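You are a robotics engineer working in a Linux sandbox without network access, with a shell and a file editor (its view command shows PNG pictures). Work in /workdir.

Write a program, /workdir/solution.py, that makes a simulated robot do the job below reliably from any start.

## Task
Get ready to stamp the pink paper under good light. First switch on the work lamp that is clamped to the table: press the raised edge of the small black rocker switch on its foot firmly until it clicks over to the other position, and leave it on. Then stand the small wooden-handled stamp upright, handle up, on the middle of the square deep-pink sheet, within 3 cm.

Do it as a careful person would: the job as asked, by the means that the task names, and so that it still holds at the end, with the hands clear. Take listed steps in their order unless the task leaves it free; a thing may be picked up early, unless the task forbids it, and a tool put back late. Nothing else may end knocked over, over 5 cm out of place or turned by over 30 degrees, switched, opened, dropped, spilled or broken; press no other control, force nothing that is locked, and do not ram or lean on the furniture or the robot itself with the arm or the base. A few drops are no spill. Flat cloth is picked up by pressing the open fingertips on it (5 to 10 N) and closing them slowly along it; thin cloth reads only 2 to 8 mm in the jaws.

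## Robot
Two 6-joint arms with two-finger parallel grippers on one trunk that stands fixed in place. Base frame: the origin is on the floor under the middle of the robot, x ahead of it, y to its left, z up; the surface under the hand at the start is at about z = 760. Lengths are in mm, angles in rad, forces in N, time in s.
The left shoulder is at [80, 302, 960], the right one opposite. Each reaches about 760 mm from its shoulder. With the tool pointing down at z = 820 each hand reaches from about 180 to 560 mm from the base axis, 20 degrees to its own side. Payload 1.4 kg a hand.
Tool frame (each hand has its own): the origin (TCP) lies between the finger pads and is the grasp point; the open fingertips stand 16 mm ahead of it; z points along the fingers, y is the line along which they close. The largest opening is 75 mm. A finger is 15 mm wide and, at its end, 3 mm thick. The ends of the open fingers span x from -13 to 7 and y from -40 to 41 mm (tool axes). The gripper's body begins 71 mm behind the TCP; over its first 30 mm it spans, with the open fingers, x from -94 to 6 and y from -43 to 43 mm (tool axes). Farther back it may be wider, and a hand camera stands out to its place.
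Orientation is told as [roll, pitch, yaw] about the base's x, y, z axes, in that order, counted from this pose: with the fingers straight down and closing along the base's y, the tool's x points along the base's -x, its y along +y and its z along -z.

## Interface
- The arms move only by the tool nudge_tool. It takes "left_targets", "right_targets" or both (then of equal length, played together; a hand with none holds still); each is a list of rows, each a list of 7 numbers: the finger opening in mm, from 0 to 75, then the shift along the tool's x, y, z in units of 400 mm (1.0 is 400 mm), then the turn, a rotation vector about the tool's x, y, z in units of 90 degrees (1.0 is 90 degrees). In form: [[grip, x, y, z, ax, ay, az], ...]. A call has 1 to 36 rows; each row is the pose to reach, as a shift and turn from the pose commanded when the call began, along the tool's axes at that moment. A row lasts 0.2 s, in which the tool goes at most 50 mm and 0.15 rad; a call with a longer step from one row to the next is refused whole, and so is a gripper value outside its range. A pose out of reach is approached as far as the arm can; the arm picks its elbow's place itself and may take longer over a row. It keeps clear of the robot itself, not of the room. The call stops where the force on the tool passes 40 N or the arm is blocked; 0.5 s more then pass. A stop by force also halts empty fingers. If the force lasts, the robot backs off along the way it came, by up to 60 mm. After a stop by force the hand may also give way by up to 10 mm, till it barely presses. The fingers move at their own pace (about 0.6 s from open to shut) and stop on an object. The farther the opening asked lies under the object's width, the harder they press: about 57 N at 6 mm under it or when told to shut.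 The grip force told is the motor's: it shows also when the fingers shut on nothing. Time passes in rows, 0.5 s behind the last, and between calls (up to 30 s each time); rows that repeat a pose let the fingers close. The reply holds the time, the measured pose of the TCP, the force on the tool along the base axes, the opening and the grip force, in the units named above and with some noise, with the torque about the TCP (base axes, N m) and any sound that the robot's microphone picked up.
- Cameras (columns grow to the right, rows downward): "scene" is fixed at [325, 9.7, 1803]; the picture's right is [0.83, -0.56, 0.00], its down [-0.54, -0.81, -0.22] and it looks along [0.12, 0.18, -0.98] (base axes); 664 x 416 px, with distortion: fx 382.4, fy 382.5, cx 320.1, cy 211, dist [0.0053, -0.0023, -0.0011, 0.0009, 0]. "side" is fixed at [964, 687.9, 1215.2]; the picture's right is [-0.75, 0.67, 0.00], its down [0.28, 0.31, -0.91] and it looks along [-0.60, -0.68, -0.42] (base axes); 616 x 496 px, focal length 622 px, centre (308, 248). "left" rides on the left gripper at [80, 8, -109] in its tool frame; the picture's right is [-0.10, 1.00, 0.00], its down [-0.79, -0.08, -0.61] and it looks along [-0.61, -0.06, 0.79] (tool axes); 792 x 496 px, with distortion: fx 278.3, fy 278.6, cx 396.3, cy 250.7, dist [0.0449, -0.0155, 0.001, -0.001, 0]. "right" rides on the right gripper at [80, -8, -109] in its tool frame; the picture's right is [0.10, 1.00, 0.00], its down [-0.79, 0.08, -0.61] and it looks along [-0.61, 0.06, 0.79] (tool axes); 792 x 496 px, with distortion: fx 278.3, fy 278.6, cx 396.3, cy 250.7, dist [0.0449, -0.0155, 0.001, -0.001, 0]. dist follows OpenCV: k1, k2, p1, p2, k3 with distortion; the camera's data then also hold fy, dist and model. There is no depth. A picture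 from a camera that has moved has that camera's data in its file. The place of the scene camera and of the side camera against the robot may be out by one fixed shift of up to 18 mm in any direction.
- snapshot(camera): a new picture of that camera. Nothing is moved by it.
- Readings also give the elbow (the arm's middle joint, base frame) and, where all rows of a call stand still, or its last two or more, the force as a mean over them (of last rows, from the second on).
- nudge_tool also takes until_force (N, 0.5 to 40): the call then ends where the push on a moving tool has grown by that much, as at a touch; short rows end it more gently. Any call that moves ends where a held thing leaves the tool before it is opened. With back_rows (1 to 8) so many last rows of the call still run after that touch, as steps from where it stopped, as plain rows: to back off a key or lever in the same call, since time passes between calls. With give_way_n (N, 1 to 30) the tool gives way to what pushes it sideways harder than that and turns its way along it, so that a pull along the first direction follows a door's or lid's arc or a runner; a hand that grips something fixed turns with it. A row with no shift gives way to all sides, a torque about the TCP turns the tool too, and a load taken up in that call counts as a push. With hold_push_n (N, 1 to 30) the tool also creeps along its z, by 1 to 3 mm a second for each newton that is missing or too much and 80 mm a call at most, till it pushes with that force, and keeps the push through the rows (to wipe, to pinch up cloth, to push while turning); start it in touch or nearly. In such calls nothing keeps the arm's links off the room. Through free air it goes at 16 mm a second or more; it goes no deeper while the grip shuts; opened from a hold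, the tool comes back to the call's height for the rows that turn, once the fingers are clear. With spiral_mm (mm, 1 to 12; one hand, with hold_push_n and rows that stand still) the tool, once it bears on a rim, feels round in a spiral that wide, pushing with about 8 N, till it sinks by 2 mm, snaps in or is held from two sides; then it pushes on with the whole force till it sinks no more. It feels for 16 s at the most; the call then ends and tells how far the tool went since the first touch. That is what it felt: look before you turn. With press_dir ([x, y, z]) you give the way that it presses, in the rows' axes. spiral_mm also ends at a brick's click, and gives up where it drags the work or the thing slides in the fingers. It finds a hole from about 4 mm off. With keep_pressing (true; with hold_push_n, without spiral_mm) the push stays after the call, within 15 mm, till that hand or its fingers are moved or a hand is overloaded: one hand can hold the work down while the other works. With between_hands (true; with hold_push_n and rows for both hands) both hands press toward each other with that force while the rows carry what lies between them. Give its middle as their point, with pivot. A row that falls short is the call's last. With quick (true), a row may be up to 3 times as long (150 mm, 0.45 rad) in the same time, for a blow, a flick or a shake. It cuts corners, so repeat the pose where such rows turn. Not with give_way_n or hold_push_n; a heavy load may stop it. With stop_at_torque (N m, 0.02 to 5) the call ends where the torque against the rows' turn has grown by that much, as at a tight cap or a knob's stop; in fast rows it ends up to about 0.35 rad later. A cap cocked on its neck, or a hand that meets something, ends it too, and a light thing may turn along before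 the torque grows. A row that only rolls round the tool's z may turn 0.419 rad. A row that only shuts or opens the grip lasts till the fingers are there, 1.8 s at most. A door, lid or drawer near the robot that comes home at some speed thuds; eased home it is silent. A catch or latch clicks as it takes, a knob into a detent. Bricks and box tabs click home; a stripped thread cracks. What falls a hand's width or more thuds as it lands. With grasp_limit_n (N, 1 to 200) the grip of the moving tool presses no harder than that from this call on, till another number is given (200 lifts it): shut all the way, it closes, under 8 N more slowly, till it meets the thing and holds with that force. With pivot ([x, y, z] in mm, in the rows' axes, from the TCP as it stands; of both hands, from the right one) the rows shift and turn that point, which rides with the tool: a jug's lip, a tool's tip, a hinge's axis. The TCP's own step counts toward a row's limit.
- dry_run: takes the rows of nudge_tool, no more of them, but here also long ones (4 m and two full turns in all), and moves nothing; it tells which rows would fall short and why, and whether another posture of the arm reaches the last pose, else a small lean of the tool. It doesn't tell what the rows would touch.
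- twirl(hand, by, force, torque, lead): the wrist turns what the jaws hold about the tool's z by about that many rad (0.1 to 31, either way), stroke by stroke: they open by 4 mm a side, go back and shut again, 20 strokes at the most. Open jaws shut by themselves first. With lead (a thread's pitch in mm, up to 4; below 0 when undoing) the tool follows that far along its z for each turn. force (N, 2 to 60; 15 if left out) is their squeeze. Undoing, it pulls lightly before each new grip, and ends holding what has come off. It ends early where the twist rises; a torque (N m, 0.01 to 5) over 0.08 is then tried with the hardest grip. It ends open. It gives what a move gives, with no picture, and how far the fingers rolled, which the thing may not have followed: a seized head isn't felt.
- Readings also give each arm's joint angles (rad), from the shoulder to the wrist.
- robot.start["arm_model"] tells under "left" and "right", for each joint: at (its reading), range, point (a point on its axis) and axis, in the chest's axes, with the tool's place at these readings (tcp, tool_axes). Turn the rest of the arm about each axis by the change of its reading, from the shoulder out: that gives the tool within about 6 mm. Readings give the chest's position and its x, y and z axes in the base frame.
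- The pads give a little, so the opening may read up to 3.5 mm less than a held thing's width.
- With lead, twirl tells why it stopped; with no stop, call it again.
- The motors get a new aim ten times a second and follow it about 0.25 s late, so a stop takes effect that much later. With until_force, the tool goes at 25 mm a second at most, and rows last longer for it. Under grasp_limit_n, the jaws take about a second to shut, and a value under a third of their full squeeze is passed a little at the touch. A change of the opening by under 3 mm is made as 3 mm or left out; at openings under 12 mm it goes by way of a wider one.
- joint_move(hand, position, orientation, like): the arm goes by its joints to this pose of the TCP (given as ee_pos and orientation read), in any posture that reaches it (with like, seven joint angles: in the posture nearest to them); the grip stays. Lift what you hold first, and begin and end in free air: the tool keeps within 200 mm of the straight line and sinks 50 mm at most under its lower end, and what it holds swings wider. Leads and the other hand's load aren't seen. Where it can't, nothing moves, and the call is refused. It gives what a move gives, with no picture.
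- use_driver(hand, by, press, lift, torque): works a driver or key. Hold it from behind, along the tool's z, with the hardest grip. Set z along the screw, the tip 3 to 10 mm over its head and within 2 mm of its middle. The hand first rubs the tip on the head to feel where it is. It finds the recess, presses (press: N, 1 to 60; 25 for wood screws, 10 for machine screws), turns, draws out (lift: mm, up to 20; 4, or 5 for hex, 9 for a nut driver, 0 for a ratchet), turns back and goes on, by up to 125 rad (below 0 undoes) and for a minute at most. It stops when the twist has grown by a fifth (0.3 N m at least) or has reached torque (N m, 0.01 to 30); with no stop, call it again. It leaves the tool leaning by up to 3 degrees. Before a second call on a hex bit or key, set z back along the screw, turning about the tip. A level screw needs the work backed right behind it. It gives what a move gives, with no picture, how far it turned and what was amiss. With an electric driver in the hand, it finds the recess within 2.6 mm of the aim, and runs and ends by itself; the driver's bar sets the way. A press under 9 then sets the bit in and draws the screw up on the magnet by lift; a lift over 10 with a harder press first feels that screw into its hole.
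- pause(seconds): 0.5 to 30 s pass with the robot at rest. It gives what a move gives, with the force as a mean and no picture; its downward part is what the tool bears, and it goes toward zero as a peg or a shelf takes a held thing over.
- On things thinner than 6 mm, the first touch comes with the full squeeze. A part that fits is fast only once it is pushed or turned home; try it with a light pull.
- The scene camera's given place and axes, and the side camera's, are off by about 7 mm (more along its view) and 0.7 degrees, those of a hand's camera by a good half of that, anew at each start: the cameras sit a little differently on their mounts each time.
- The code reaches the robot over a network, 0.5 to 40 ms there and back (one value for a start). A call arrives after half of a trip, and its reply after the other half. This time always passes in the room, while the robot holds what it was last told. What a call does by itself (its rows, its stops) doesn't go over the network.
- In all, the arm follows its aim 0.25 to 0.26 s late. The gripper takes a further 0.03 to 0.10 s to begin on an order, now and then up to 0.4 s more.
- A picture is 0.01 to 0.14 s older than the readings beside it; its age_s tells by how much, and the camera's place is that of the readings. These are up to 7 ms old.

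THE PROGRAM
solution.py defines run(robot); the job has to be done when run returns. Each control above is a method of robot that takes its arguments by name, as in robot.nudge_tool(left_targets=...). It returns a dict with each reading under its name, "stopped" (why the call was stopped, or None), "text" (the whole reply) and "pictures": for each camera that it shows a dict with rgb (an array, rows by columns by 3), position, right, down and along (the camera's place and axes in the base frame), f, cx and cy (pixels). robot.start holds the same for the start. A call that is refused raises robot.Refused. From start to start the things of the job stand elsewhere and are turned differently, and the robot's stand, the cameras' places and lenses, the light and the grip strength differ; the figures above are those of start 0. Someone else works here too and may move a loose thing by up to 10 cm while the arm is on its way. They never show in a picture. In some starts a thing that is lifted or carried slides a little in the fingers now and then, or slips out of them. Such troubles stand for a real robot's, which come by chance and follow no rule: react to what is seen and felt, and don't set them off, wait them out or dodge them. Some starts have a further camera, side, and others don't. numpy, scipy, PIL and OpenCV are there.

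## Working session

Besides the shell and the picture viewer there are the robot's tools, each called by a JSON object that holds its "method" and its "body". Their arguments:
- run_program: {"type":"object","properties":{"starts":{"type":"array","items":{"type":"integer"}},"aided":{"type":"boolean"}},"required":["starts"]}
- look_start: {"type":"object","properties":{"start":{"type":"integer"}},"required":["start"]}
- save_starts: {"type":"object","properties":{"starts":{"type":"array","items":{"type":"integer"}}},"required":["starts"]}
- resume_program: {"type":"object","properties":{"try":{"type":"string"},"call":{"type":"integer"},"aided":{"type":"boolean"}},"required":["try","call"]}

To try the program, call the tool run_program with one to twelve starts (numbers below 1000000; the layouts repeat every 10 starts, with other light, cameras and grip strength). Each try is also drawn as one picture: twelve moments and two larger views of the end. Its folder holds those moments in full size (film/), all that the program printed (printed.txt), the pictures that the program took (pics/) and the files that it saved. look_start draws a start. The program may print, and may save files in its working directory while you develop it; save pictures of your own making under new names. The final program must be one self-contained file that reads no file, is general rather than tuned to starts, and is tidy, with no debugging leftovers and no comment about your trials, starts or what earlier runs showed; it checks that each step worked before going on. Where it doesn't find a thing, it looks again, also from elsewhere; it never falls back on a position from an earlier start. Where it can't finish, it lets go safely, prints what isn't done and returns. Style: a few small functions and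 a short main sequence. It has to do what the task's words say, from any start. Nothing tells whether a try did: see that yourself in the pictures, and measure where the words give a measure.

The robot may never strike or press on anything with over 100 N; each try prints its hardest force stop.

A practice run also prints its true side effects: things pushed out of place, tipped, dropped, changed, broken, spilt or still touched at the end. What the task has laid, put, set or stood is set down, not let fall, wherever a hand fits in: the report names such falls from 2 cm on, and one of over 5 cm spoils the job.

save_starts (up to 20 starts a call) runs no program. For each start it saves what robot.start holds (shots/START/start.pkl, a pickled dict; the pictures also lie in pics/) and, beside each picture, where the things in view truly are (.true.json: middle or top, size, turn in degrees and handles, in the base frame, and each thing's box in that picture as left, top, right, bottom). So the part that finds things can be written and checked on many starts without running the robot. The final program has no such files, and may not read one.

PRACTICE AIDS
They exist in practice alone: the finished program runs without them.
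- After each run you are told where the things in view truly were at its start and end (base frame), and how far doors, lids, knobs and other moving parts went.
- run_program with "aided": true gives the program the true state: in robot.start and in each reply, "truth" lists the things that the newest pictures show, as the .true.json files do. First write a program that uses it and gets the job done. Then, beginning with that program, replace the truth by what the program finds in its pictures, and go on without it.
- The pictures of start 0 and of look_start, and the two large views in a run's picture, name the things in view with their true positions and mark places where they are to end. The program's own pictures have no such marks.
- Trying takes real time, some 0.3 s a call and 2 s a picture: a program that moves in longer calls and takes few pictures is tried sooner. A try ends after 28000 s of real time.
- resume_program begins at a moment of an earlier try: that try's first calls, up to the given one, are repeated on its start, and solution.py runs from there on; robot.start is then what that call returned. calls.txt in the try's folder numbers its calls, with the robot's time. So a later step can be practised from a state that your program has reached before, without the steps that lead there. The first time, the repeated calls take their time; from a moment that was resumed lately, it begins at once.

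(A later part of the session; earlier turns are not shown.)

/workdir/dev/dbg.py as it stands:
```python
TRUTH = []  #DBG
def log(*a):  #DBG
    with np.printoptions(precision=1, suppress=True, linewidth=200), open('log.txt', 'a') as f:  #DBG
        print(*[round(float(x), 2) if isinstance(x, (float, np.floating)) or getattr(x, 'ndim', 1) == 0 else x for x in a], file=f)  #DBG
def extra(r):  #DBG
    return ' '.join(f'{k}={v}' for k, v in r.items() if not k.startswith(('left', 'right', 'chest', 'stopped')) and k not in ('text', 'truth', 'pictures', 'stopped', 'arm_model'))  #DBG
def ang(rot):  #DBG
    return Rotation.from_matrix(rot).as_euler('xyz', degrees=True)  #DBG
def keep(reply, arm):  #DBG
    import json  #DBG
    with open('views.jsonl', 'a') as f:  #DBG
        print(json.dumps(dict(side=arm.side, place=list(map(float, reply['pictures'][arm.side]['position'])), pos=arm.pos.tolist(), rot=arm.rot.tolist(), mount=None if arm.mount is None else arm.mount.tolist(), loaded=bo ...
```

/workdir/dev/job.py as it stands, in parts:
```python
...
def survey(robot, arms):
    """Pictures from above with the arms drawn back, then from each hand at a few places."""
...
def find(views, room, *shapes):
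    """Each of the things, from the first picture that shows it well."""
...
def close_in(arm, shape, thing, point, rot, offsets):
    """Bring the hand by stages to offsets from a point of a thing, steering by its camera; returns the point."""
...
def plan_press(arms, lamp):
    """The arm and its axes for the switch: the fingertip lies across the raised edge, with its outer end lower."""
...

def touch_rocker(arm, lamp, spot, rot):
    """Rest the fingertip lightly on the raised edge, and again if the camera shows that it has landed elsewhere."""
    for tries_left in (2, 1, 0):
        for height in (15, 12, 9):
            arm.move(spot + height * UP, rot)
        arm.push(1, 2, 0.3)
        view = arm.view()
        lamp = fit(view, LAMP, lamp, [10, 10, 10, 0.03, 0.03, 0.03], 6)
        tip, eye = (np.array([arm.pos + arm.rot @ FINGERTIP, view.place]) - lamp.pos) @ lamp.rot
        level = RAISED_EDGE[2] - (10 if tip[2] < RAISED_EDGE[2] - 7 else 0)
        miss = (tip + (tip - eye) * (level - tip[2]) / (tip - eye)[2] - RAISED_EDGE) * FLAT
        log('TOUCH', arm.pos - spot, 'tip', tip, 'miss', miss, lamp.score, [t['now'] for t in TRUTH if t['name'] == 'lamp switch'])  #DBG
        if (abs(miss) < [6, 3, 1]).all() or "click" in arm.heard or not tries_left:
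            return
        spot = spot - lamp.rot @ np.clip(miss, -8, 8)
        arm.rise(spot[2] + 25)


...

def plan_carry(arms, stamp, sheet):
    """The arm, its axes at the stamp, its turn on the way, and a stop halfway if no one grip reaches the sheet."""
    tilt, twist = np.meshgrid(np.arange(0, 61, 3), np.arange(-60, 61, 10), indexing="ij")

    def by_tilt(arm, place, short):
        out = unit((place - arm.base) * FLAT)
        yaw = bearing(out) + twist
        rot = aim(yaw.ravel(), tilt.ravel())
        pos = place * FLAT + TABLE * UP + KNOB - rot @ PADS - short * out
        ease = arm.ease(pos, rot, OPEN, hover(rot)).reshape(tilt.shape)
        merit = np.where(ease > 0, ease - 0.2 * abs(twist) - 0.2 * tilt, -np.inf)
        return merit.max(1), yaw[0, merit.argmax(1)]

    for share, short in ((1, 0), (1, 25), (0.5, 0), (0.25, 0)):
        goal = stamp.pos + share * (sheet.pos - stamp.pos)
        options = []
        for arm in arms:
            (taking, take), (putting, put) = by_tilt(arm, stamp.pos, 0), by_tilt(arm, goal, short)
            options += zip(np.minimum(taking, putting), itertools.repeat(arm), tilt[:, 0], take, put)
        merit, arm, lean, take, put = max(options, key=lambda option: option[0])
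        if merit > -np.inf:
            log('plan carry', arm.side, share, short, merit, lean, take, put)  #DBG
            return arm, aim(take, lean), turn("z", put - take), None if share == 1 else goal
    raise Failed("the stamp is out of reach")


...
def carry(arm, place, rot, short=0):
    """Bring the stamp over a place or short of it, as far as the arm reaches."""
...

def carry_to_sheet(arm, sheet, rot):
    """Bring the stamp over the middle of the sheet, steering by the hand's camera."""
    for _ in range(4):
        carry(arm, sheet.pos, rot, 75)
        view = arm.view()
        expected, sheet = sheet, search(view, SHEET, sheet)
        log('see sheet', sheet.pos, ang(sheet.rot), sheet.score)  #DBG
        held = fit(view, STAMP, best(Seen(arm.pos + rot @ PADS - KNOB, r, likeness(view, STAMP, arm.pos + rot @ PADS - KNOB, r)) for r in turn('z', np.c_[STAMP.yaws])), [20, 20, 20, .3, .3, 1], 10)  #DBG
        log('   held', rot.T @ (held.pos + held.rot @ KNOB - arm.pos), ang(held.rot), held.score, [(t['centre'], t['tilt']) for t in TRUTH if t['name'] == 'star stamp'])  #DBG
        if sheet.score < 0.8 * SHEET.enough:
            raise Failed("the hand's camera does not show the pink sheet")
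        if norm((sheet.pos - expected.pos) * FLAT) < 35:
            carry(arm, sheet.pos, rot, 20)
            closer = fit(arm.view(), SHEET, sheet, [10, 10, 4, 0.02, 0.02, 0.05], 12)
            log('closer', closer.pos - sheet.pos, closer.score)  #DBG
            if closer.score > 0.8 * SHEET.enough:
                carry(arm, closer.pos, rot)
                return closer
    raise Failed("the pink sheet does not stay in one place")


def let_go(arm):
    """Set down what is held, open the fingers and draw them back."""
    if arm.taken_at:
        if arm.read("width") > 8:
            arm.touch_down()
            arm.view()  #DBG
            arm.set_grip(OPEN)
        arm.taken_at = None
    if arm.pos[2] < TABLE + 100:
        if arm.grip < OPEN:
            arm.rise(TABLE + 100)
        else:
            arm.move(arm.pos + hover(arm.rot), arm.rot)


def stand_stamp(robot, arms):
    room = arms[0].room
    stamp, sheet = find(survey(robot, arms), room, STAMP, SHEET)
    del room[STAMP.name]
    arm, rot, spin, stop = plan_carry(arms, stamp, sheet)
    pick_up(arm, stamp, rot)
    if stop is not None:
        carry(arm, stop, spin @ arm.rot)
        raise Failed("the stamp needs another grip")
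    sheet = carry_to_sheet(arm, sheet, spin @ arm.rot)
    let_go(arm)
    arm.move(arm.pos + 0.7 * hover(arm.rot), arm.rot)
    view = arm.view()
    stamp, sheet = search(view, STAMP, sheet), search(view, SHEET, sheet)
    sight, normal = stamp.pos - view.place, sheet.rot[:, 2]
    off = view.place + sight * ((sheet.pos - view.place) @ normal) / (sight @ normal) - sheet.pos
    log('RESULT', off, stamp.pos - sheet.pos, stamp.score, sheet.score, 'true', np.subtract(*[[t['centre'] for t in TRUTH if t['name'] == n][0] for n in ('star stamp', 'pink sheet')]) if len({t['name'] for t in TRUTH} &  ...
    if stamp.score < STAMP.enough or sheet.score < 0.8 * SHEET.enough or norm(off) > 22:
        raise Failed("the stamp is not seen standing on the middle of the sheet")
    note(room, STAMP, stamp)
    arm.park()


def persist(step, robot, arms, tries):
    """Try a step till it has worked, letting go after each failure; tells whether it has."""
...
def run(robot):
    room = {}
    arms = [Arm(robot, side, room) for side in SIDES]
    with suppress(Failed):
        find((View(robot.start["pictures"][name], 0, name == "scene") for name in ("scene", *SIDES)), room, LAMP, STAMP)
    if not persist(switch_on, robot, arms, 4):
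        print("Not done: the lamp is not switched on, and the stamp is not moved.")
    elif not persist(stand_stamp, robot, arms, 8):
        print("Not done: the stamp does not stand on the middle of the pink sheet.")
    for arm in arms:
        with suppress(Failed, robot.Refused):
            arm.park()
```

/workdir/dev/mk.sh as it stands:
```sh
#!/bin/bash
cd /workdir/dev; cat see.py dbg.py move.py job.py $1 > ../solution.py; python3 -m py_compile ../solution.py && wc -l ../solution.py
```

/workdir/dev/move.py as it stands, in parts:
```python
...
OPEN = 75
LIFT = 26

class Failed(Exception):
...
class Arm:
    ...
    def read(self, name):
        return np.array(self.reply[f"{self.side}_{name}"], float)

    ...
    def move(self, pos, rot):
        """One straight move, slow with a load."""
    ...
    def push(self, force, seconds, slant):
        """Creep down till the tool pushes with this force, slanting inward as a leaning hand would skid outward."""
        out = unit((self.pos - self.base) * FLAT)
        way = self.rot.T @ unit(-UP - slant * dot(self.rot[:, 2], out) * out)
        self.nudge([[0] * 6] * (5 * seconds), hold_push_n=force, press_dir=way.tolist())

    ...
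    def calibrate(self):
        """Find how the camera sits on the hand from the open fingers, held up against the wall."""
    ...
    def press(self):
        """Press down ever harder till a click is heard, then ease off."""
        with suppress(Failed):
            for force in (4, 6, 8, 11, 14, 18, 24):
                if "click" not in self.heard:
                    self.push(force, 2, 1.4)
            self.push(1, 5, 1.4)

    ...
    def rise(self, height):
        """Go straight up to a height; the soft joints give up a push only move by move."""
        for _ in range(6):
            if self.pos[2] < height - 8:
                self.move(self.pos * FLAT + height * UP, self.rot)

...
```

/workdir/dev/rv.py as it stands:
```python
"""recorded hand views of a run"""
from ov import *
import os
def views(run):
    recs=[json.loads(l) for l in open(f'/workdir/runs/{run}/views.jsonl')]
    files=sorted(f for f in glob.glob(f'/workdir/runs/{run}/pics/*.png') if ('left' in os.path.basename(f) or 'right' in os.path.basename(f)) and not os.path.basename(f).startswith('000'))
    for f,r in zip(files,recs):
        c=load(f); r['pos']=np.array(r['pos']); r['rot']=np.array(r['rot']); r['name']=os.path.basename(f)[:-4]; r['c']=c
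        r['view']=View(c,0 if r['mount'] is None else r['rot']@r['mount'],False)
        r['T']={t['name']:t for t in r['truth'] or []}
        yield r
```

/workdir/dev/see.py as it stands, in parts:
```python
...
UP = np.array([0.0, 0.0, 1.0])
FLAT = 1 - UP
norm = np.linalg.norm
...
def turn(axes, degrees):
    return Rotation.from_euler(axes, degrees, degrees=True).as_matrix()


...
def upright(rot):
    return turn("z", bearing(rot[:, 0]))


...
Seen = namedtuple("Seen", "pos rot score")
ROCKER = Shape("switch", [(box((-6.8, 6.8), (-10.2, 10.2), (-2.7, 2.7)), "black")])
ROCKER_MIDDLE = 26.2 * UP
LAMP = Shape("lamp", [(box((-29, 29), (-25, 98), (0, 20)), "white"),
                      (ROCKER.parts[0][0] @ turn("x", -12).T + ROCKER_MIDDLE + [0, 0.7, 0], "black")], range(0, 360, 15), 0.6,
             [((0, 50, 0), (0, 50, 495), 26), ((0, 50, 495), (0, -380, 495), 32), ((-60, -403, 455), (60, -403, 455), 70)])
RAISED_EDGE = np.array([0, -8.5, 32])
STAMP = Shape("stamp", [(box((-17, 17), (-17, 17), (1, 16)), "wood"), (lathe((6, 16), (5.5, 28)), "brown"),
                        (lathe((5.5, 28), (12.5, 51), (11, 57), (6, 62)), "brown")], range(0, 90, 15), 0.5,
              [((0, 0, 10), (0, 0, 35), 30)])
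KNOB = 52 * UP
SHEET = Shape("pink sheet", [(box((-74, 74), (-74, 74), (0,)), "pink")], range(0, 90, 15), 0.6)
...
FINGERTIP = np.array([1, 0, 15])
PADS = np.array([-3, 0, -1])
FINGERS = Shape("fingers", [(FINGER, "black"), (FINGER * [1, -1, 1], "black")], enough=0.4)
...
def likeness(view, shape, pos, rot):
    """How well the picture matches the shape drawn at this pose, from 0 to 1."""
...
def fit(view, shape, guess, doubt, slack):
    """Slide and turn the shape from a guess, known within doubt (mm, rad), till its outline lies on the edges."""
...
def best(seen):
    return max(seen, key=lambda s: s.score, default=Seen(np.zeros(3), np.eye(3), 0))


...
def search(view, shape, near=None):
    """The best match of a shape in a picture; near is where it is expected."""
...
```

```bash
cd /workdir/dev; cat > t10.py <<'EOF'
from rv import *
import sys
for run in sys.argv[1:]:
    print('==',run)
    for r in views(run):
        T=r['T']
        if r['loaded'] and 'star stamp' in T:
            st=T['star stamp']
            print(r['name'],'read',r['pos'],'true stamp',st['centre'],'tilt',st.get('tilt'),'diff',np.array(st['centre'])-r['pos'], 'sheet',T.get('pink sheet',{}).get('centre'))
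        elif 'star stamp' in T: last=T['star stamp']['centre']
    print('last',last)
EOF
python3 t10.py 014_start10 014_start11 014_start19 014_start13 014_start22
```

```text
== 014_start10
040_left read [399.3  52.1 815.2] true stamp [389.0, 64.0, 791.0] tilt 1 diff [-10.3  11.9 -24.2] sheet [770.0, 210.0, 760.0]
044_left read [688.7 216.6 851.5] true stamp [677.0, 220.0, 828.0] tilt 0 diff [-11.7   3.4 -23.5] sheet [770.0, 210.0, 760.0]
046_left read [752.4 218.4 843.2] true stamp [741.0, 222.0, 819.0] tilt 1 diff [-11.4   3.6 -24.2] sheet [770.0, 210.0, 760.0]
052_left read [761.7 214.  815.9] true stamp [752.0, 219.0, 791.0] tilt 1 diff [ -9.7   5.  -24.9] sheet [770.0, 210.0, 760.0]
last [752.0, 216.0, 791.0]
== 014_start11
045_left read [ 401.  -112.5  810.2] true stamp [394.0, -110.0, 791.0] tilt 1 diff [ -7.    2.5 -19.2] sheet [620.0, 60.0, 760.0]
050_left read [561.1  92.2 850.8] true stamp [552.0, 91.0, 834.0] tilt 1 diff [ -9.1  -1.2 -16.8] sheet [620.0, 60.0, 760.0]
052_left read [598.4  69.5 837.3] true stamp [590.0, 70.0, 820.0] tilt 1 diff [ -8.4   0.5 -17.3] sheet [620.0, 60.0, 760.0]
058_left read [616.1  58.3 808.4] true stamp [608.0, 58.0, 791.0] tilt 1 diff [ -8.1  -0.3 -17.4] sheet [621.0, 59.0, 760.0]
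last [608.0, 56.0, 791.0]
== 014_start19
046_left read [253.3 -77.7 807.8] true stamp [251.0, -83.0, 791.0] tilt 1 diff [ -2.3  -5.3 -16.8] sheet [620.0, 110.0, 760.0]
051_left read [548.7 130.9 845.2] true stamp [543.0, 128.0, 835.0] tilt 5 diff [ -5.7  -2.9 -10.2] sheet [620.0, 110.0, 760.0]
053_left read [594.5 122.3 833.6] true stamp [588.0, 121.0, 823.0] tilt 4 diff [ -6.5  -1.3 -10.6] sheet [620.0, 110.0, 760.0]
059_left read [615.1 114.5 802.7] true stamp [609.0, 114.0, 792.0] tilt 4 diff [ -6.1  -0.5 -10.7] sheet [621.0, 110.0, 760.0]
last [609.0, 109.0, 791.0]
== 014_start13
044_right read [ 572.1 -112.9  819.3] true stamp [567.0, -122.0, 791.0] tilt 1 diff [ -5.1  -9.1 -28.3] sheet [720.0, -40.0, 760.0]
049_right read [656.2 -68.9 864. ] true stamp [652.0, -79.0, 834.0] tilt 1 diff [ -4.2 -10.1 -30. ] sheet [720.0, -40.0, 760.0]
051_right read [701.2 -38.7 846.4] true stamp [696.0, -50.0, 816.0] tilt 1 diff [ -5.2 -11.3 -30.4] sheet [720.0, -40.0, 760.0]
057_right read [713.8 -34.7 821.5] true stamp [710.0, -45.0, 791.0] tilt 2 diff [ -3.8 -10.3 -30.5] sheet [721.0, -39.0, 760.0]
last [715.0, -48.0, 791.0]
== 014_start22
045_left read [292.7  42.3 815.7] true stamp [297.0, 53.0, 791.0] tilt 1 diff [  4.3  10.7 -24.7] sheet [620.0, 60.0, 760.0]
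049_left read [557.7  83.5 851.3] true stamp [555.0, 89.0, 827.0] tilt 1 diff [ -2.7   5.5 -24.3] sheet [620.0, 60.0, 760.0]
051_left read [599.8  67.4 843.3] true stamp [597.0, 74.0, 818.0] tilt 1 diff [ -2.8   6.6 -25.3] sheet [620.0, 60.0, 760.0]
057_left read [621.6  52.8 817.1] true stamp [619.0, 60.0, 791.0] tilt 1 diff [ -2.6   7.2 -26.1] sheet [624.0, 61.0, 760.0]
last [623.0, 60.0, 791.0]
```

```bash
cd /workdir/dev; python3 - <<'EOF'
s=open('see.py').read()
s=s.replace("RAISED_EDGE = np.array([0, -8.5, 32])","RAISED_EDGE = np.array([1, -8.5, 31])").replace("PADS = np.array([-3, 0, -1])","PADS = np.array([-2.5, 0, 2])")
open('see.py','w').write(s)
m=open('move.py').read()
m=m.replace("LIFT = 26","LIFT = 21")
open('move.py','w').write(m)
j=open('job.py').read()
old=j[j.index('def touch_rocker'):j.index('def plan_carry')]
new='''def touch_rocker(arm, lamp, edge, rot):
    """Rest the fingertip lightly on the raised edge, and again if the camera shows that it has landed elsewhere."""
    spot = lamp.pos + lamp.rot @ edge - rot @ FINGERTIP
    for tries_left in (2, 1, 0):
        for height in (15, 12, 9):
            arm.move(spot + height * UP, rot)
        arm.push(1, 2, 0.3)
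        lamp = fit(arm.view(), LAMP, lamp, [10, 10, 10, 0.03, 0.03, 0.03], 6)
        miss = ((arm.pos + arm.rot @ FINGERTIP - lamp.pos) @ lamp.rot - edge) * FLAT
        log('TOUCH', arm.pos - spot, 'tip', (arm.pos + arm.rot @ FINGERTIP - lamp.pos) @ lamp.rot, lamp.score, [t['now'] for t in TRUTH if t['name'] == 'lamp switch'])  #DBG
        if abs(miss).max() < 4 or "click" in arm.heard or not tries_left:
            return
        spot = arm.pos * FLAT + spot * UP - lamp.rot @ np.clip(miss, -8, 8)
        arm.rise(spot[2] + 25)


def is_on(arm, lamp):
    """Whether the switch has clicked, or is seen to lean the other way."""
    view = arm.view()
    lamp = fit(view, LAMP, lamp, [10, 10, 10, 0.02, 0.02, 0.02], 6)
    rocker = fit(view, ROCKER, Seen(lamp.pos + lamp.rot @ ROCKER_MIDDLE, lamp.rot, 0), [3, 3, 3, 0.5, 0.02, 0.02], 3)
    log('SWITCH', arm.heard, 'angle', np.degrees(rocker.rot[:, 1] @ lamp.rot[:, 2]), rocker.score, [t['now'] for t in TRUTH if t['name'] == 'lamp switch'])  #DBG
    return "click" in arm.heard or (rocker.score > 0.6 and rocker.rot[:, 1] @ lamp.rot[:, 2] > 0.1)


def switch_on(robot, arms):
    lamp, = find(survey(robot, arms), arms[0].room, LAMP)
    arm, rot = plan_press(arms, lamp)
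    arm.calibrate()
    arm.grip = 0
    stages = np.array([(-40, -25, 65), (-14, -8, 42), (0, 0, 24)]) @ upright(lamp.rot).T
    for aside in (0, -3, 3):
        edge = RAISED_EDGE + [0, aside, 0]
        lamp = close_in(arm, LAMP, lamp, edge, rot, stages - rot @ FINGERTIP)
        touch_rocker(arm, lamp, edge, rot)
        arm.press()
        spot = lamp.pos + lamp.rot @ edge - rot @ FINGERTIP
        arm.rise(spot[2] + 30)
        arm.move(spot + stages[0], rot)
        if is_on(arm, lamp):
            return
    raise Failed("the switch has not gone over")


'''
j=j.replace(old,new)
old=j[j.index('def carry_to_sheet'):j.index('def let_go')]
new='''def hanging(arm, view, sheet):
    """The offset from the finger pads to the spot on the sheet that the stamp's base hangs over."""
    pads = arm.pos + arm.rot @ PADS
    guess = best(Seen(pads - KNOB, rot, likeness(view, STAMP, pads - KNOB, rot)) for rot in turn("z", np.c_[STAMP.yaws]))
    stamp = fit(view, STAMP, guess, [10, 10, 10, 0.2, 0.2, 1], 10)
    normal = sheet.rot[:, 2]
    base = stamp.pos if stamp.score > STAMP.enough else pads
    log('   held', arm.rot.T @ (stamp.pos + stamp.rot @ KNOB - arm.pos), ang(stamp.rot), stamp.score, [(t['centre'], t['tilt']) for t in TRUTH if t['name'] == 'star stamp'])  #DBG
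    return base - normal * ((base - sheet.pos) @ normal) - pads


def carry_to_sheet(arm, sheet, rot):
    """Bring the stamp over the middle of the sheet, steering by the hand's camera."""
    for _ in range(4):
        carry(arm, sheet.pos, rot, 75)
        expected, sheet = sheet, search(arm.view(), SHEET, sheet)
        log('see sheet', sheet.pos, ang(sheet.rot), sheet.score, [t['centre'] for t in TRUTH if t['name'] == 'star stamp'])  #DBG
        if sheet.score < 0.8 * SHEET.enough:
            raise Failed("the hand's camera does not show the pink sheet")
        if norm((sheet.pos - expected.pos) * FLAT) < 35:
            carry(arm, sheet.pos, rot, 20)
            view = arm.view()
            closer = fit(view, SHEET, sheet, [10, 10, 4, 0.02, 0.02, 0.05], 12)
            log('closer', closer.pos - sheet.pos, closer.score, hanging(arm, view, closer))  #DBG
            if closer.score > 0.8 * SHEET.enough:
                carry(arm, closer.pos - hanging(arm, view, closer), rot)
                return closer
    raise Failed("the pink sheet does not stay in one place")


'''
j=j.replace(old,new)
j=j.replace("norm(off) > 22","norm(off) > 25").replace("persist(switch_on, robot, arms, 4)","persist(switch_on, robot, arms, 3)")
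open('job.py','w').write(j)
EOF
./mk.sh; cat > sm.sh <<'EOF'
#!/bin/bash
# sm.sh runprefix -> summary
for d in /workdir/runs/$1_*; do echo "== $(basename $d)"; grep -E "^(TOUCH|SWITCH|plan|RESULT|TROUBLE|touched|closer|   held|see sheet)" $d/log.txt | sed -E 's/\(array.*//; s/ +/ /g' | uniq | awk '!s[$0]++' | cut -c1-${2:-120}; done
EOF
```

```text
676 ../solution.py
```

{"method": "run_program", "body": {"starts": [20,24,16,33,27,15], "aided": true}}

```text
start 20: the program ran to its end; ended at 91 s after 58 calls; force stops 0; side effects: none; picture: runs/018_start20/film.png
truly, at the start (base frame, mm): lamp switch middle [635.0, 361.0, 785.0], turned to -12.0 degrees (shut -12.0, open 12.0); star stamp middle [389.0, 64.0, 791.0], turned 9.0 degrees; pink sheet middle [770.0, 210.0, 760.0], its own corners [[690.0, 277.0, 760.0], [703.0, 130.0, 760.0], [850.0, 143.0, 760.0], [837.0, 290.0, 760.0]], 100% lying open; middle table drawer middle [470.0, -400.0, 660.0], slid to 0.0 (shut 0.0, open 320.0); green paper offcut middle [585.0, -125.0, 761.0], its own corners [[565.0, -96.0, 761.0], [595.0, -159.0, 762.0], [605.0, -154.0, 762.0], [576.0, -91.0, 761.0]], 100% lying open; folded white sheet middle [664.0, -412.0, 762.0], its own corners [[717.0, -299.0, 760.0], [757.0, -502.0, 760.0], [756.0, -504.0, 761.0], [713.0, -298.0, 761.0]], 52% lying open; pink paper offcut middle [635.0, -115.0, 761.0], its own corners [[641.0, -87.0, 761.0], [613.0, -134.0, 761.0], [630.0, -144.0, 761.0], [657.0, -96.0, 761.0]], 100% lying open; purple paper offcut middle [695.0, -138.0, 761.0], its own corners [[671.0, -139.0, 761.0], [713.0, -154.0, 762.0], [719.0, -137.0, 762.0], [677.0, -122.0, 761.0]], 100% lying open; pink woven strip middle [625.0, 15.0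, 760.0], its own corners [[604.0, 95.0, 760.0], [621.0, -67.0, 760.0], [646.0, -64.0, 760.0], [629.0, 97.0, 760.0]], 100% lying open; artificial rose posy middle [806.0, -210.0, 781.0], turned -90.0 degrees; lamp arm middle [635.0, 222.0, 1253.0], turned to 0.0 degrees (shut 0.0, open 60.0); orange woven strip middle [655.0, 18.0, 761.0], its own corners [[634.0, 100.0, 761.0], [651.0, -65.0, 761.0], [676.0, -63.0, 761.0], [659.0, 102.0, 761.0]], 100% lying open; left table drawer middle [470.0, 90.0, 660.0], slid to -0.0 (shut 0.0, open 320.0); woven paper mat middle [670.0, 20.0, 761.0], its own corners [[578.0, 86.0, 760.0], [593.0, -63.0, 760.0], [762.0, -46.0, 760.0], [747.0, 104.0, 760.0]], 100% lying open; red mechanical pencil middle [704.0, -587.0, 764.0], turned 114.0 degrees
truly, at the end (base frame, mm): lamp switch middle [635.0, 359.0, 785.0], turned to 11.8 degrees (shut -12.0, open 12.0); star stamp middle [757.0, 216.0, 792.0], turned 57.0 degrees; pink sheet middle [772.0, 213.0, 760.0], its own corners [[691.0, 280.0, 760.0], [704.0, 132.0, 760.0], [852.0, 145.0, 760.0], [839.0, 293.0, 760.0]], 100% lying open; middle table drawer middle [470.0, -400.0, 660.0], slid to 0.0 (shut 0.0, open 320.0); folded white sheet middle [664.0, -412.0, 762.0], its own corners [[717.0, -299.0, 760.0], [757.0, -502.0, 760.0], [756.0, -504.0, 761.0], [713.0, -298.0, 761.0]], 52% lying open; green paper offcut middle [585.0, -125.0, 761.0], its own corners [[565.0, -96.0, 761.0], [595.0, -159.0, 762.0], [605.0, -154.0, 762.0], [576.0, -91.0, 761.0]], 100% lying open; left table drawer middle [470.0, 90.0, 660.0], slid to -0.0 (shut 0.0, open 320.0)
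truly, parts that move: lamp switch turns from -12 (shut) to 12 (open) degrees: -12 at the start, -12 to 11.8 on the way, 11.8 at the end; middle table drawer slides from 0 (shut) to 320 (open) mm: 0 at the start, 0 to 0 on the way, 0 at the end; lamp arm turns from 0 (shut) to 60 (open) degrees: 0 at the start, 0 to 0 on the way, 0 at the end; left table drawer slides from 0 (shut) to 320 (open) mm: -0 at the start, -0 to -0 on the way, -0 at the end; lamp head turns from 0 (shut) to 45 (open) degrees: 0 at the start, 0 to 0 on the way, 0 at the end; blue ink pad lid turns from 0 (shut) to 125 (open) degrees: -0 at the start, -0 to -0 on the way, -0 at the end
stand_stamp: the stamp is not where it was seen

start 24: the program ran to its end; ended at 82 s after 51 calls; force stops 0; side effects: none; picture: runs/018_start24/film.png
truly, at the start (base frame, mm): lamp switch middle [585.0, 10.0, 785.0], turned to -12.0 degrees (shut -12.0, open 12.0); star stamp middle [333.0, -191.0, 791.0], turned 153.0 degrees; pink sheet middle [720.0, -140.0, 760.0], its own corners [[640.0, -73.0, 760.0], [653.0, -220.0, 760.0], [800.0, -207.0, 760.0], [787.0, -60.0, 760.0]], 100% lying open; lamp arm middle [585.0, -128.0, 1253.0], turned to 0.0 degrees (shut 0.0, open 60.0); left table drawer middle [420.0, -260.0, 660.0], slid to -0.0 (shut 0.0, open 320.0); pink woven strip middle [575.0, -335.0, 760.0], its own corners [[554.0, -256.0, 760.0], [571.0, -417.0, 760.0], [596.0, -414.0, 760.0], [579.0, -253.0, 760.0]], 100% lying open; lamp head middle [584.0, -393.0, 1208.0], turned to 0.0 degrees (shut 0.0, open 45.0); orange woven strip middle [605.0, -332.0, 761.0], its own corners [[584.0, -250.0, 761.0], [601.0, -416.0, 761.0], [626.0, -413.0, 761.0], [609.0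, -248.0, 761.0]], 100% lying open
truly, at the end (base frame, mm): lamp switch middle [585.0, 9.0, 785.0], turned to 12.0 degrees (shut -12.0, open 12.0); star stamp middle [720.0, -134.0, 791.0], turned 122.0 degrees; pink sheet middle [721.0, -139.0, 760.0], its own corners [[640.0, -72.0, 760.0], [654.0, -219.0, 760.0], [801.0, -205.0, 760.0], [788.0, -58.0, 760.0]], 100% lying open; green paper offcut middle [535.0, -475.0, 761.0], its own corners [[515.0, -446.0, 761.0], [544.0, -509.0, 762.0], [555.0, -504.0, 762.0], [526.0, -441.0, 761.0]], 100% lying open; left table drawer middle [420.0, -260.0, 660.0], slid to -0.0 (shut 0.0, open 320.0); pink woven strip middle [575.0, -335.0, 760.0], its own corners [[554.0, -256.0, 760.0], [571.0, -417.0, 760.0], [596.0, -414.0, 760.0], [579.0, -253.0, 760.0]], 100% lying open; pink paper offcut middle [585.0, -465.0, 761.0], its own corners [[591.0, -437.0, 761.0], [563.0, -484.0, 761.0], [580.0, -494.0, 761.0], [607.0, -446.0, 761.0]], 100% lying open; orange woven strip middle [605.0, -332.0, 761.0], its own corners [[584.0, -250.0, 761.0], [601.0, -416.0, 761.0], [626.0, -413.0, 761.0], [609.0, -248.0, 761.0]], 100% lying open; woven paper mat middle [620.0, -330.0, 761.0], its own corners [[528.0, -264.0, 760.0], [543.0, -414.0, 760.0], [712.0, -396.0, 760.0], [697.0, -247.0, 760.0]], 100% lying open; purple woven strip middle [635.0, -329.0, 761.0], its own corners [[614.0, -249.0, 760.0], [631.0, -410.0, 760.0], [656.0, -408.0, 760.0], [639.0, -247.0, 760.0]], 100% lying open; purple paper offcut middle [645.0, -488.0, 761.0], its own corners [[621.0, -489.0, 761.0], [663.0, -504.0, 762.0], [669.0, -488.0, 762.0], [627.0, -472.0, 761.0]], 100% lying open; white woven strip middle [665.0, -325.0, 761.0], its own corners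 [[644.0, -244.0, 761.0], [661.0, -409.0, 761.0], [686.0, -407.0, 760.0], [668.0, -242.0, 760.0]], 100% lying open; lamp head middle [584.0, -393.0, 1208.0], turned to 0.0 degrees (shut 0.0, open 45.0); middle table drawer middle [420.0, -750.0, 660.0], slid to 0.0 (shut 0.0, open 320.0)
truly, parts that move: lamp switch turns from -12 (shut) to 12 (open) degrees: -12 at the start, -12 to 12 on the way, 12 at the end; lamp arm turns from 0 (shut) to 60 (open) degrees: 0 at the start, 0 to 0 on the way, 0 at the end; left table drawer slides from 0 (shut) to 320 (open) mm: -0 at the start, -0 to -0 on the way, -0 at the end; lamp head turns from 0 (shut) to 45 (open) degrees: 0 at the start, 0 to 0 on the way, 0 at the end; blue ink pad lid turns from 0 (shut) to 125 (open) degrees: -0 at the start, -0 to -0 on the way, -0 at the end; middle table drawer slides from 0 (shut) to 320 (open) mm: 0 at the start, 0 to 0 on the way, 0 at the end

start 16: the program ran to its end; ended at 77 s after 50 calls; force stops 0; side effects: none; picture: runs/018_start16/film.png
truly, at the start (base frame, mm): lamp switch middle [585.0, 10.0, 785.0], turned to -12.0 degrees (shut -12.0, open 12.0); star stamp middle [316.0, -154.0, 791.0], turned 113.0 degrees; pink sheet middle [720.0, -140.0, 760.0], its own corners [[640.0, -73.0, 760.0], [653.0, -220.0, 760.0], [800.0, -207.0, 760.0], [787.0, -60.0, 760.0]], 100% lying open; left table drawer middle [420.0, -260.0, 660.0], slid to -0.0 (shut 0.0, open 320.0); lamp arm middle [585.0, -128.0, 1253.0], turned to 0.0 degrees (shut 0.0, open 60.0); lamp head middle [584.0, -393.0, 1208.0], turned to 0.0 degrees (shut 0.0, open 45.0); pink woven strip middle [575.0, -335.0, 760.0], its own corners [[554.0, -256.0, 760.0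], [571.0, -417.0, 760.0], [596.0, -414.0, 760.0], [579.0, -253.0, 760.0]], 100% lying open; orange woven strip middle [605.0, -332.0, 761.0], its own corners [[584.0, -250.0, 761.0], [601.0, -416.0, 761.0], [626.0, -413.0, 761.0], [609.0, -248.0, 761.0]], 100% lying open
truly, at the end (base frame, mm): lamp switch middle [585.0, 9.0, 785.0], turned to 12.0 degrees (shut -12.0, open 12.0); star stamp middle [712.0, -141.0, 791.0], turned 69.0 degrees; pink sheet middle [726.0, -144.0, 760.0], its own corners [[655.0, -67.0, 760.0], [649.0, -215.0, 760.0], [797.0, -221.0, 760.0], [803.0, -73.0, 760.0]], 100% lying open; green paper offcut middle [535.0, -475.0, 761.0], its own corners [[515.0, -446.0, 761.0], [544.0, -509.0, 762.0], [555.0, -504.0, 762.0], [526.0, -441.0, 761.0]], 100% lying open; left table drawer middle [420.0, -260.0, 660.0], slid to -0.0 (shut 0.0, open 320.0); pink woven strip middle [575.0, -335.0, 760.0], its own corners [[554.0, -256.0, 760.0], [571.0, -417.0, 760.0], [596.0, -414.0, 760.0], [579.0, -253.0, 760.0]], 100% lying open; pink paper offcut middle [585.0, -465.0, 761.0], its own corners [[591.0, -437.0, 761.0], [563.0, -484.0, 761.0], [580.0, -494.0, 761.0], [607.0, -446.0, 761.0]], 100% lying open; orange woven strip middle [605.0, -332.0, 761.0], its own corners [[584.0, -250.0, 761.0], [601.0, -416.0, 761.0], [626.0, -413.0, 761.0], [609.0, -248.0, 761.0]], 100% lying open; woven paper mat middle [620.0, -330.0, 761.0], its own corners [[528.0, -264.0, 760.0], [543.0, -414.0, 760.0], [712.0, -396.0, 760.0], [697.0, -247.0, 760.0]], 100% lying open; purple woven strip middle [635.0, -329.0, 761.0], its own corners [[614.0, -249.0, 760.0], [631.0, -410.0, 760.0], [656.0, -408.0, 760.0], [639.0, -247.0, 760.0]], 100% lying open; purple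 paper offcut middle [645.0, -488.0, 761.0], its own corners [[621.0, -489.0, 761.0], [663.0, -504.0, 762.0], [669.0, -488.0, 762.0], [627.0, -472.0, 761.0]], 100% lying open; white woven strip middle [665.0, -325.0, 761.0], its own corners [[644.0, -244.0, 761.0], [661.0, -409.0, 761.0], [686.0, -407.0, 760.0], [668.0, -242.0, 760.0]], 100% lying open; lamp head middle [584.0, -393.0, 1208.0], turned to 0.0 degrees (shut 0.0, open 45.0)
truly, parts that move: lamp switch turns from -12 (shut) to 12 (open) degrees: -12 at the start, -12 to 12 on the way, 12 at the end; left table drawer slides from 0 (shut) to 320 (open) mm: -0 at the start, -0 to -0 on the way, -0 at the end; lamp arm turns from 0 (shut) to 60 (open) degrees: 0 at the start, 0 to 0 on the way, 0 at the end; lamp head turns from 0 (shut) to 45 (open) degrees: 0 at the start, 0 to 0 on the way, 0 at the end; blue ink pad lid turns from 0 (shut) to 125 (open) degrees: -0 at the start, -0 to -0 on the way, -0 at the end

start 33: the program ran to its end; ended at 80 s after 53 calls; force stops 0; side effects: none; picture: runs/018_start33/film.png
truly, at the start (base frame, mm): lamp switch middle [585.0, 110.0, 785.0], turned to -12.0 degrees (shut -12.0, open 12.0); star stamp middle [567.0, -122.0, 791.0], turned 61.0 degrees; pink sheet middle [720.0, -40.0, 760.0], its own corners [[640.0, 27.0, 760.0], [653.0, -120.0, 760.0], [800.0, -107.0, 760.0], [787.0, 40.0, 760.0]], 100% lying open; left table drawer middle [420.0, -160.0, 660.0], slid to -0.0 (shut 0.0, open 320.0); lamp arm middle [585.0, -28.0, 1253.0], turned to 0.0 degrees (shut 0.0, open 60.0); lamp head middle [584.0, -293.0, 1208.0], turned to 0.0 degrees (shut 0.0, open 45.0); pink woven strip middle [575.0, -235.0, 760.0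], its own corners [[554.0, -156.0, 760.0], [571.0, -317.0, 760.0], [596.0, -314.0, 760.0], [579.0, -153.0, 760.0]], 100% lying open
truly, at the end (base frame, mm): lamp switch middle [585.0, 109.0, 785.0], turned to 12.0 degrees (shut -12.0, open 12.0); star stamp middle [714.0, -44.0, 791.0], turned 64.0 degrees; pink sheet middle [721.0, -37.0, 760.0], its own corners [[641.0, 31.0, 760.0], [653.0, -116.0, 760.0], [800.0, -105.0, 760.0], [789.0, 43.0, 760.0]], 100% lying open; green paper offcut middle [535.0, -375.0, 761.0], its own corners [[515.0, -346.0, 761.0], [545.0, -409.0, 762.0], [555.0, -404.0, 762.0], [526.0, -341.0, 761.0]], 100% lying open; pink paper offcut middle [585.0, -365.0, 761.0], its own corners [[591.0, -337.0, 761.0], [563.0, -384.0, 761.0], [580.0, -394.0, 761.0], [607.0, -346.0, 761.0]], 100% lying open; pink woven strip middle [575.0, -235.0, 760.0], its own corners [[554.0, -156.0, 760.0], [571.0, -317.0, 760.0], [596.0, -314.0, 760.0], [579.0, -153.0, 760.0]], 100% lying open; middle table drawer middle [420.0, -650.0, 660.0], slid to 0.0 (shut 0.0, open 320.0); orange woven strip middle [605.0, -232.0, 761.0], its own corners [[584.0, -150.0, 761.0], [601.0, -316.0, 761.0], [626.0, -313.0, 761.0], [609.0, -148.0, 761.0]], 100% lying open; purple paper offcut middle [645.0, -388.0, 761.0], its own corners [[621.0, -389.0, 761.0], [663.0, -404.0, 762.0], [669.0, -388.0, 762.0], [627.0, -372.0, 761.0]], 100% lying open; woven paper mat middle [620.0, -230.0, 761.0], its own corners [[528.0, -164.0, 760.0], [543.0, -314.0, 760.0], [712.0, -296.0, 760.0], [697.0, -147.0, 760.0]], 100% lying open; purple woven strip middle [635.0, -229.0, 761.0], its own corners [[614.0, -149.0, 760.0], [631.0, -310.0, 760.0], [656.0, -308.0, 760.0], [639.0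, -147.0, 760.0]], 100% lying open; lamp head middle [584.0, -293.0, 1208.0], turned to 0.0 degrees (shut 0.0, open 45.0); white woven strip middle [665.0, -225.0, 761.0], its own corners [[644.0, -144.0, 761.0], [661.0, -309.0, 761.0], [686.0, -307.0, 760.0], [668.0, -142.0, 760.0]], 100% lying open; folded white sheet middle [614.0, -662.0, 762.0], its own corners [[667.0, -549.0, 760.0], [707.0, -753.0, 760.0], [706.0, -754.0, 761.0], [663.0, -548.0, 761.0]], 52% lying open
truly, parts that move: lamp switch turns from -12 (shut) to 12 (open) degrees: -12 at the start, -12 to 12 on the way, 12 at the end; left table drawer slides from 0 (shut) to 320 (open) mm: -0 at the start, -0 to -0 on the way, -0 at the end; lamp arm turns from 0 (shut) to 60 (open) degrees: 0 at the start, 0 to 0 on the way, 0 at the end; lamp head turns from 0 (shut) to 45 (open) degrees: 0 at the start, 0 to 0 on the way, 0 at the end; middle table drawer slides from 0 (shut) to 320 (open) mm: 0 at the start, 0 to 0 on the way, 0 at the end; blue ink pad lid turns from 0 (shut) to 125 (open) degrees: -0 at the start, -0 to -0 on the way, -0 at the end

start 27: the program ran to its end; ended at 85 s after 53 calls; force stops 0; side effects: none; picture: runs/018_start27/film.png
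truly, at the start (base frame, mm): lamp switch middle [535.0, 160.0, 785.0], turned to -12.0 degrees (shut -12.0, open 12.0); star stamp middle [367.0, -22.0, 791.0], turned -166.0 degrees; pink sheet middle [670.0, 10.0, 760.0], its own corners [[590.0, 77.0, 760.0], [603.0, -70.0, 760.0], [750.0, -57.0, 760.0], [737.0, 90.0, 760.0]], 100% lying open; lamp head middle [534.0, -243.0, 1208.0], turned to 0.0 degrees (shut 0.0, open 45.0); left table drawer middle [370.0, -110.0, 660.0], slid to -0.0 (shut 0.0, open 320.0); lamp arm middle [535.0, 22.0, 1253.0], turned to 0.0 degrees (shut 0.0, open 60.0); pink woven strip middle [525.0, -185.0, 760.0], its own corners [[504.0, -106.0, 760.0], [521.0, -267.0, 760.0], [546.0, -264.0, 760.0], [529.0, -103.0, 760.0]], 100% lying open; orange woven strip middle [555.0, -182.0, 761.0], its own corners [[534.0, -100.0, 761.0], [551.0, -266.0, 761.0], [576.0, -263.0, 761.0], [559.0, -98.0, 761.0]], 100% lying open; woven paper mat middle [570.0, -180.0, 761.0], its own corners [[478.0, -114.0, 760.0], [493.0, -264.0, 760.0], [662.0, -246.0, 760.0], [647.0, -97.0, 760.0]], 100% lying open; green paper offcut middle [485.0, -325.0, 761.0], its own corners [[465.0, -296.0, 761.0], [495.0, -359.0, 762.0], [505.0, -354.0, 762.0], [476.0, -291.0, 761.0]], 100% lying open; purple woven strip middle [585.0, -179.0, 761.0], its own corners [[564.0, -99.0, 760.0], [581.0, -260.0, 760.0], [606.0, -258.0, 760.0], [589.0, -97.0, 760.0]], 100% lying open; pink paper offcut middle [535.0, -315.0, 761.0], its own corners [[541.0, -287.0, 761.0], [513.0, -334.0, 761.0], [530.0, -344.0, 761.0], [557.0, -296.0, 761.0]], 100% lying open; white woven strip middle [615.0, -175.0, 761.0], its own corners [[594.0, -94.0, 761.0], [611.0, -259.0, 761.0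], [636.0, -257.0, 760.0], [618.0, -92.0, 760.0]], 100% lying open
truly, at the end (base frame, mm): lamp switch middle [535.0, 159.0, 785.0], turned to 12.0 degrees (shut -12.0, open 12.0); star stamp middle [664.0, 18.0, 791.0], turned -145.0 degrees; pink sheet middle [671.0, 10.0, 760.0], its own corners [[591.0, 78.0, 760.0], [603.0, -69.0, 760.0], [750.0, -58.0, 760.0], [739.0, 90.0, 760.0]], 100% lying open; green paper offcut middle [485.0, -325.0, 761.0], its own corners [[465.0, -296.0, 761.0], [495.0, -359.0, 762.0], [505.0, -354.0, 762.0], [476.0, -291.0, 761.0]], 100% lying open; pink paper offcut middle [535.0, -315.0, 761.0], its own corners [[541.0, -287.0, 761.0], [513.0, -334.0, 761.0], [530.0, -344.0, 761.0], [557.0, -296.0, 761.0]], 100% lying open; purple paper offcut middle [595.0, -338.0, 761.0], its own corners [[571.0, -339.0, 761.0], [613.0, -354.0, 762.0], [619.0, -338.0, 762.0], [577.0, -322.0, 761.0]], 100% lying open; pink woven strip middle [525.0, -185.0, 760.0], its own corners [[504.0, -106.0, 760.0], [521.0, -267.0, 760.0], [546.0, -264.0, 760.0], [529.0, -103.0, 760.0]], 100% lying open; orange woven strip middle [555.0, -182.0, 761.0], its own corners [[534.0, -100.0, 761.0], [551.0, -266.0, 761.0], [576.0, -263.0, 761.0], [559.0, -98.0, 761.0]], 100% lying open; folded white sheet middle [564.0, -612.0, 762.0], its own corners [[617.0, -499.0, 760.0], [657.0, -703.0, 760.0], [656.0, -704.0, 761.0], [613.0, -498.0, 761.0]], 52% lying open; woven paper mat middle [570.0, -180.0, 761.0], its own corners [[478.0, -114.0, 760.0], [493.0, -264.0, 760.0], [662.0, -246.0, 760.0], [647.0, -97.0, 760.0]], 100% lying open; purple woven strip middle [585.0, -179.0, 761.0], its own corners [[564.0, -99.0, 760.0], [581.0, -260.0, 760.0], [606.0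, -258.0, 760.0], [589.0, -97.0, 760.0]], 100% lying open; lamp head middle [534.0, -243.0, 1208.0], turned to 0.0 degrees (shut 0.0, open 45.0); artificial rose posy middle [706.0, -410.0, 781.0], turned -90.0 degrees; white woven strip middle [615.0, -175.0, 761.0], its own corners [[594.0, -94.0, 761.0], [611.0, -259.0, 761.0], [636.0, -257.0, 760.0], [618.0, -92.0, 760.0]], 100% lying open
truly, parts that move: lamp switch turns from -12 (shut) to 12 (open) degrees: -12 at the start, -12 to 12 on the way, 12 at the end; lamp head turns from 0 (shut) to 45 (open) degrees: 0 at the start, 0 to 0 on the way, 0 at the end; left table drawer slides from 0 (shut) to 320 (open) mm: -0 at the start, -0 to -0 on the way, -0 at the end; lamp arm turns from 0 (shut) to 60 (open) degrees: 0 at the start, 0 to 0 on the way, 0 at the end; blue ink pad lid turns from 0 (shut) to 125 (open) degrees: -0 at the start, -0 to -0 on the way, -0 at the end

start 15: the program ran to its end; ended at 85 s after 55 calls; force stops 0; side effects: none; picture: runs/018_start15/film.png
truly, at the start (base frame, mm): lamp switch middle [485.0, 211.0, 785.0], turned to -12.0 degrees (shut -12.0, open 12.0); star stamp middle [319.0, 107.0, 791.0], turned -70.0 degrees; pink sheet middle [620.0, 60.0, 760.0], its own corners [[540.0, 127.0, 760.0], [553.0, -20.0, 760.0], [700.0, -7.0, 760.0], [687.0, 140.0, 760.0]], 100% lying open; green paper offcut middle [435.0, -275.0, 761.0], its own corners [[415.0, -246.0, 761.0], [445.0, -309.0, 762.0], [455.0, -304.0, 762.0], [426.0, -241.0, 761.0]], 100% lying open; pink paper offcut middle [485.0, -265.0, 761.0], its own corners [[491.0, -237.0, 761.0], [463.0, -284.0, 761.0], [480.0, -294.0, 761.0], [507.0, -246.0, 761.0]], 100%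 lying open; purple paper offcut middle [545.0, -288.0, 761.0], its own corners [[521.0, -289.0, 761.0], [563.0, -304.0, 762.0], [569.0, -287.0, 762.0], [527.0, -272.0, 761.0]], 100% lying open; pink woven strip middle [475.0, -135.0, 760.0], its own corners [[454.0, -55.0, 760.0], [471.0, -217.0, 760.0], [496.0, -214.0, 760.0], [479.0, -53.0, 760.0]], 100% lying open; orange woven strip middle [505.0, -132.0, 761.0], its own corners [[484.0, -50.0, 761.0], [501.0, -215.0, 761.0], [526.0, -213.0, 761.0], [509.0, -48.0, 761.0]], 100% lying open; woven paper mat middle [520.0, -130.0, 761.0], its own corners [[428.0, -64.0, 760.0], [443.0, -213.0, 760.0], [612.0, -196.0, 760.0], [597.0, -46.0, 760.0]], 100% lying open; purple woven strip middle [535.0, -128.0, 761.0], its own corners [[514.0, -49.0, 760.0], [531.0, -210.0, 760.0], [556.0, -208.0, 760.0], [539.0, -47.0, 760.0]], 100% lying open; white woven strip middle [565.0, -125.0, 761.0], its own corners [[544.0, -44.0, 761.0], [561.0, -209.0, 761.0], [586.0, -206.0, 760.0], [568.0, -41.0, 760.0]], 100% lying open; artificial rose posy middle [656.0, -360.0, 781.0], turned -90.0 degrees; folded white sheet middle [514.0, -562.0, 762.0], its own corners [[567.0, -449.0, 760.0], [607.0, -652.0, 760.0], [606.0, -654.0, 761.0], [563.0, -448.0, 761.0]], 52% lying open; lamp head middle [484.0, -193.0, 1208.0], turned to 0.0 degrees (shut 0.0, open 45.0); lamp arm middle [485.0, 72.0, 1253.0], turned to 0.0 degrees (shut 0.0, open 60.0); eraser middle [725.0, -480.0, 766.0], turned -110.0 degrees
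truly, at the end (base frame, mm): lamp switch middle [485.0, 209.0, 785.0], turned to 12.0 degrees (shut -12.0, open 12.0); star stamp middle [607.0, 68.0, 791.0], turned -43.0 degrees; pink sheet middle [620.0, 60.0, 760.0], its own corners [[540.0, 127.0, 760.0], [553.0, -20.0, 760.0], [700.0, -7.0, 760.0], [688.0, 140.0, 760.0]], 100% lying open; green paper offcut middle [435.0, -275.0, 761.0], its own corners [[415.0, -246.0, 761.0], [445.0, -309.0, 762.0], [455.0, -304.0, 762.0], [426.0, -241.0, 761.0]], 100% lying open; pink paper offcut middle [485.0, -265.0, 761.0], its own corners [[491.0, -237.0, 761.0], [463.0, -284.0, 761.0], [480.0, -294.0, 761.0], [507.0, -246.0, 761.0]], 100% lying open; folded white sheet middle [514.0, -562.0, 762.0], its own corners [[567.0, -449.0, 760.0], [607.0, -652.0, 760.0], [606.0, -654.0, 761.0], [563.0, -448.0, 761.0]], 52% lying open; purple paper offcut middle [545.0, -288.0, 761.0], its own corners [[521.0, -289.0, 761.0], [563.0, -304.0, 762.0], [569.0, -287.0, 762.0], [527.0, -272.0, 761.0]], 100% lying open; pink woven strip middle [475.0, -135.0, 760.0], its own corners [[454.0, -55.0, 760.0], [471.0, -217.0, 760.0], [496.0, -214.0, 760.0], [479.0, -53.0, 760.0]], 100% lying open; artificial rose posy middle [656.0, -360.0, 781.0], turned -90.0 degrees; orange woven strip middle [505.0, -132.0, 761.0], its own corners [[484.0, -50.0, 761.0], [501.0, -215.0, 761.0], [526.0, -213.0, 761.0], [509.0, -48.0, 761.0]], 100% lying open; woven paper mat middle [520.0, -130.0, 761.0], its own corners [[428.0, -64.0, 760.0], [443.0, -213.0, 760.0], [612.0, -196.0, 760.0], [597.0, -46.0, 760.0]], 100% lying open; purple woven strip middle [535.0, -128.0, 761.0], its own corners [[514.0, -49.0, 760.0], [531.0, -210.0, 760.0], [556.0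, -208.0, 760.0], [539.0, -47.0, 760.0]], 100% lying open; lamp head middle [484.0, -193.0, 1208.0], turned to 0.0 degrees (shut 0.0, open 45.0); white woven strip middle [565.0, -125.0, 761.0], its own corners [[544.0, -44.0, 761.0], [561.0, -209.0, 761.0], [586.0, -206.0, 760.0], [568.0, -41.0, 760.0]], 100% lying open
truly, parts that move: lamp switch turns from -12 (shut) to 12 (open) degrees: -12 at the start, -12 to 12 on the way, 12 at the end; lamp head turns from 0 (shut) to 45 (open) degrees: 0 at the start, 0 to 0 on the way, 0 at the end; lamp arm turns from 0 (shut) to 60 (open) degrees: 0 at the start, 0 to 0 on the way, 0 at the end; blue ink pad lid turns from 0 (shut) to 125 (open) degrees: -0 at the start, -0 to -0 on the way, -0 at the end
```

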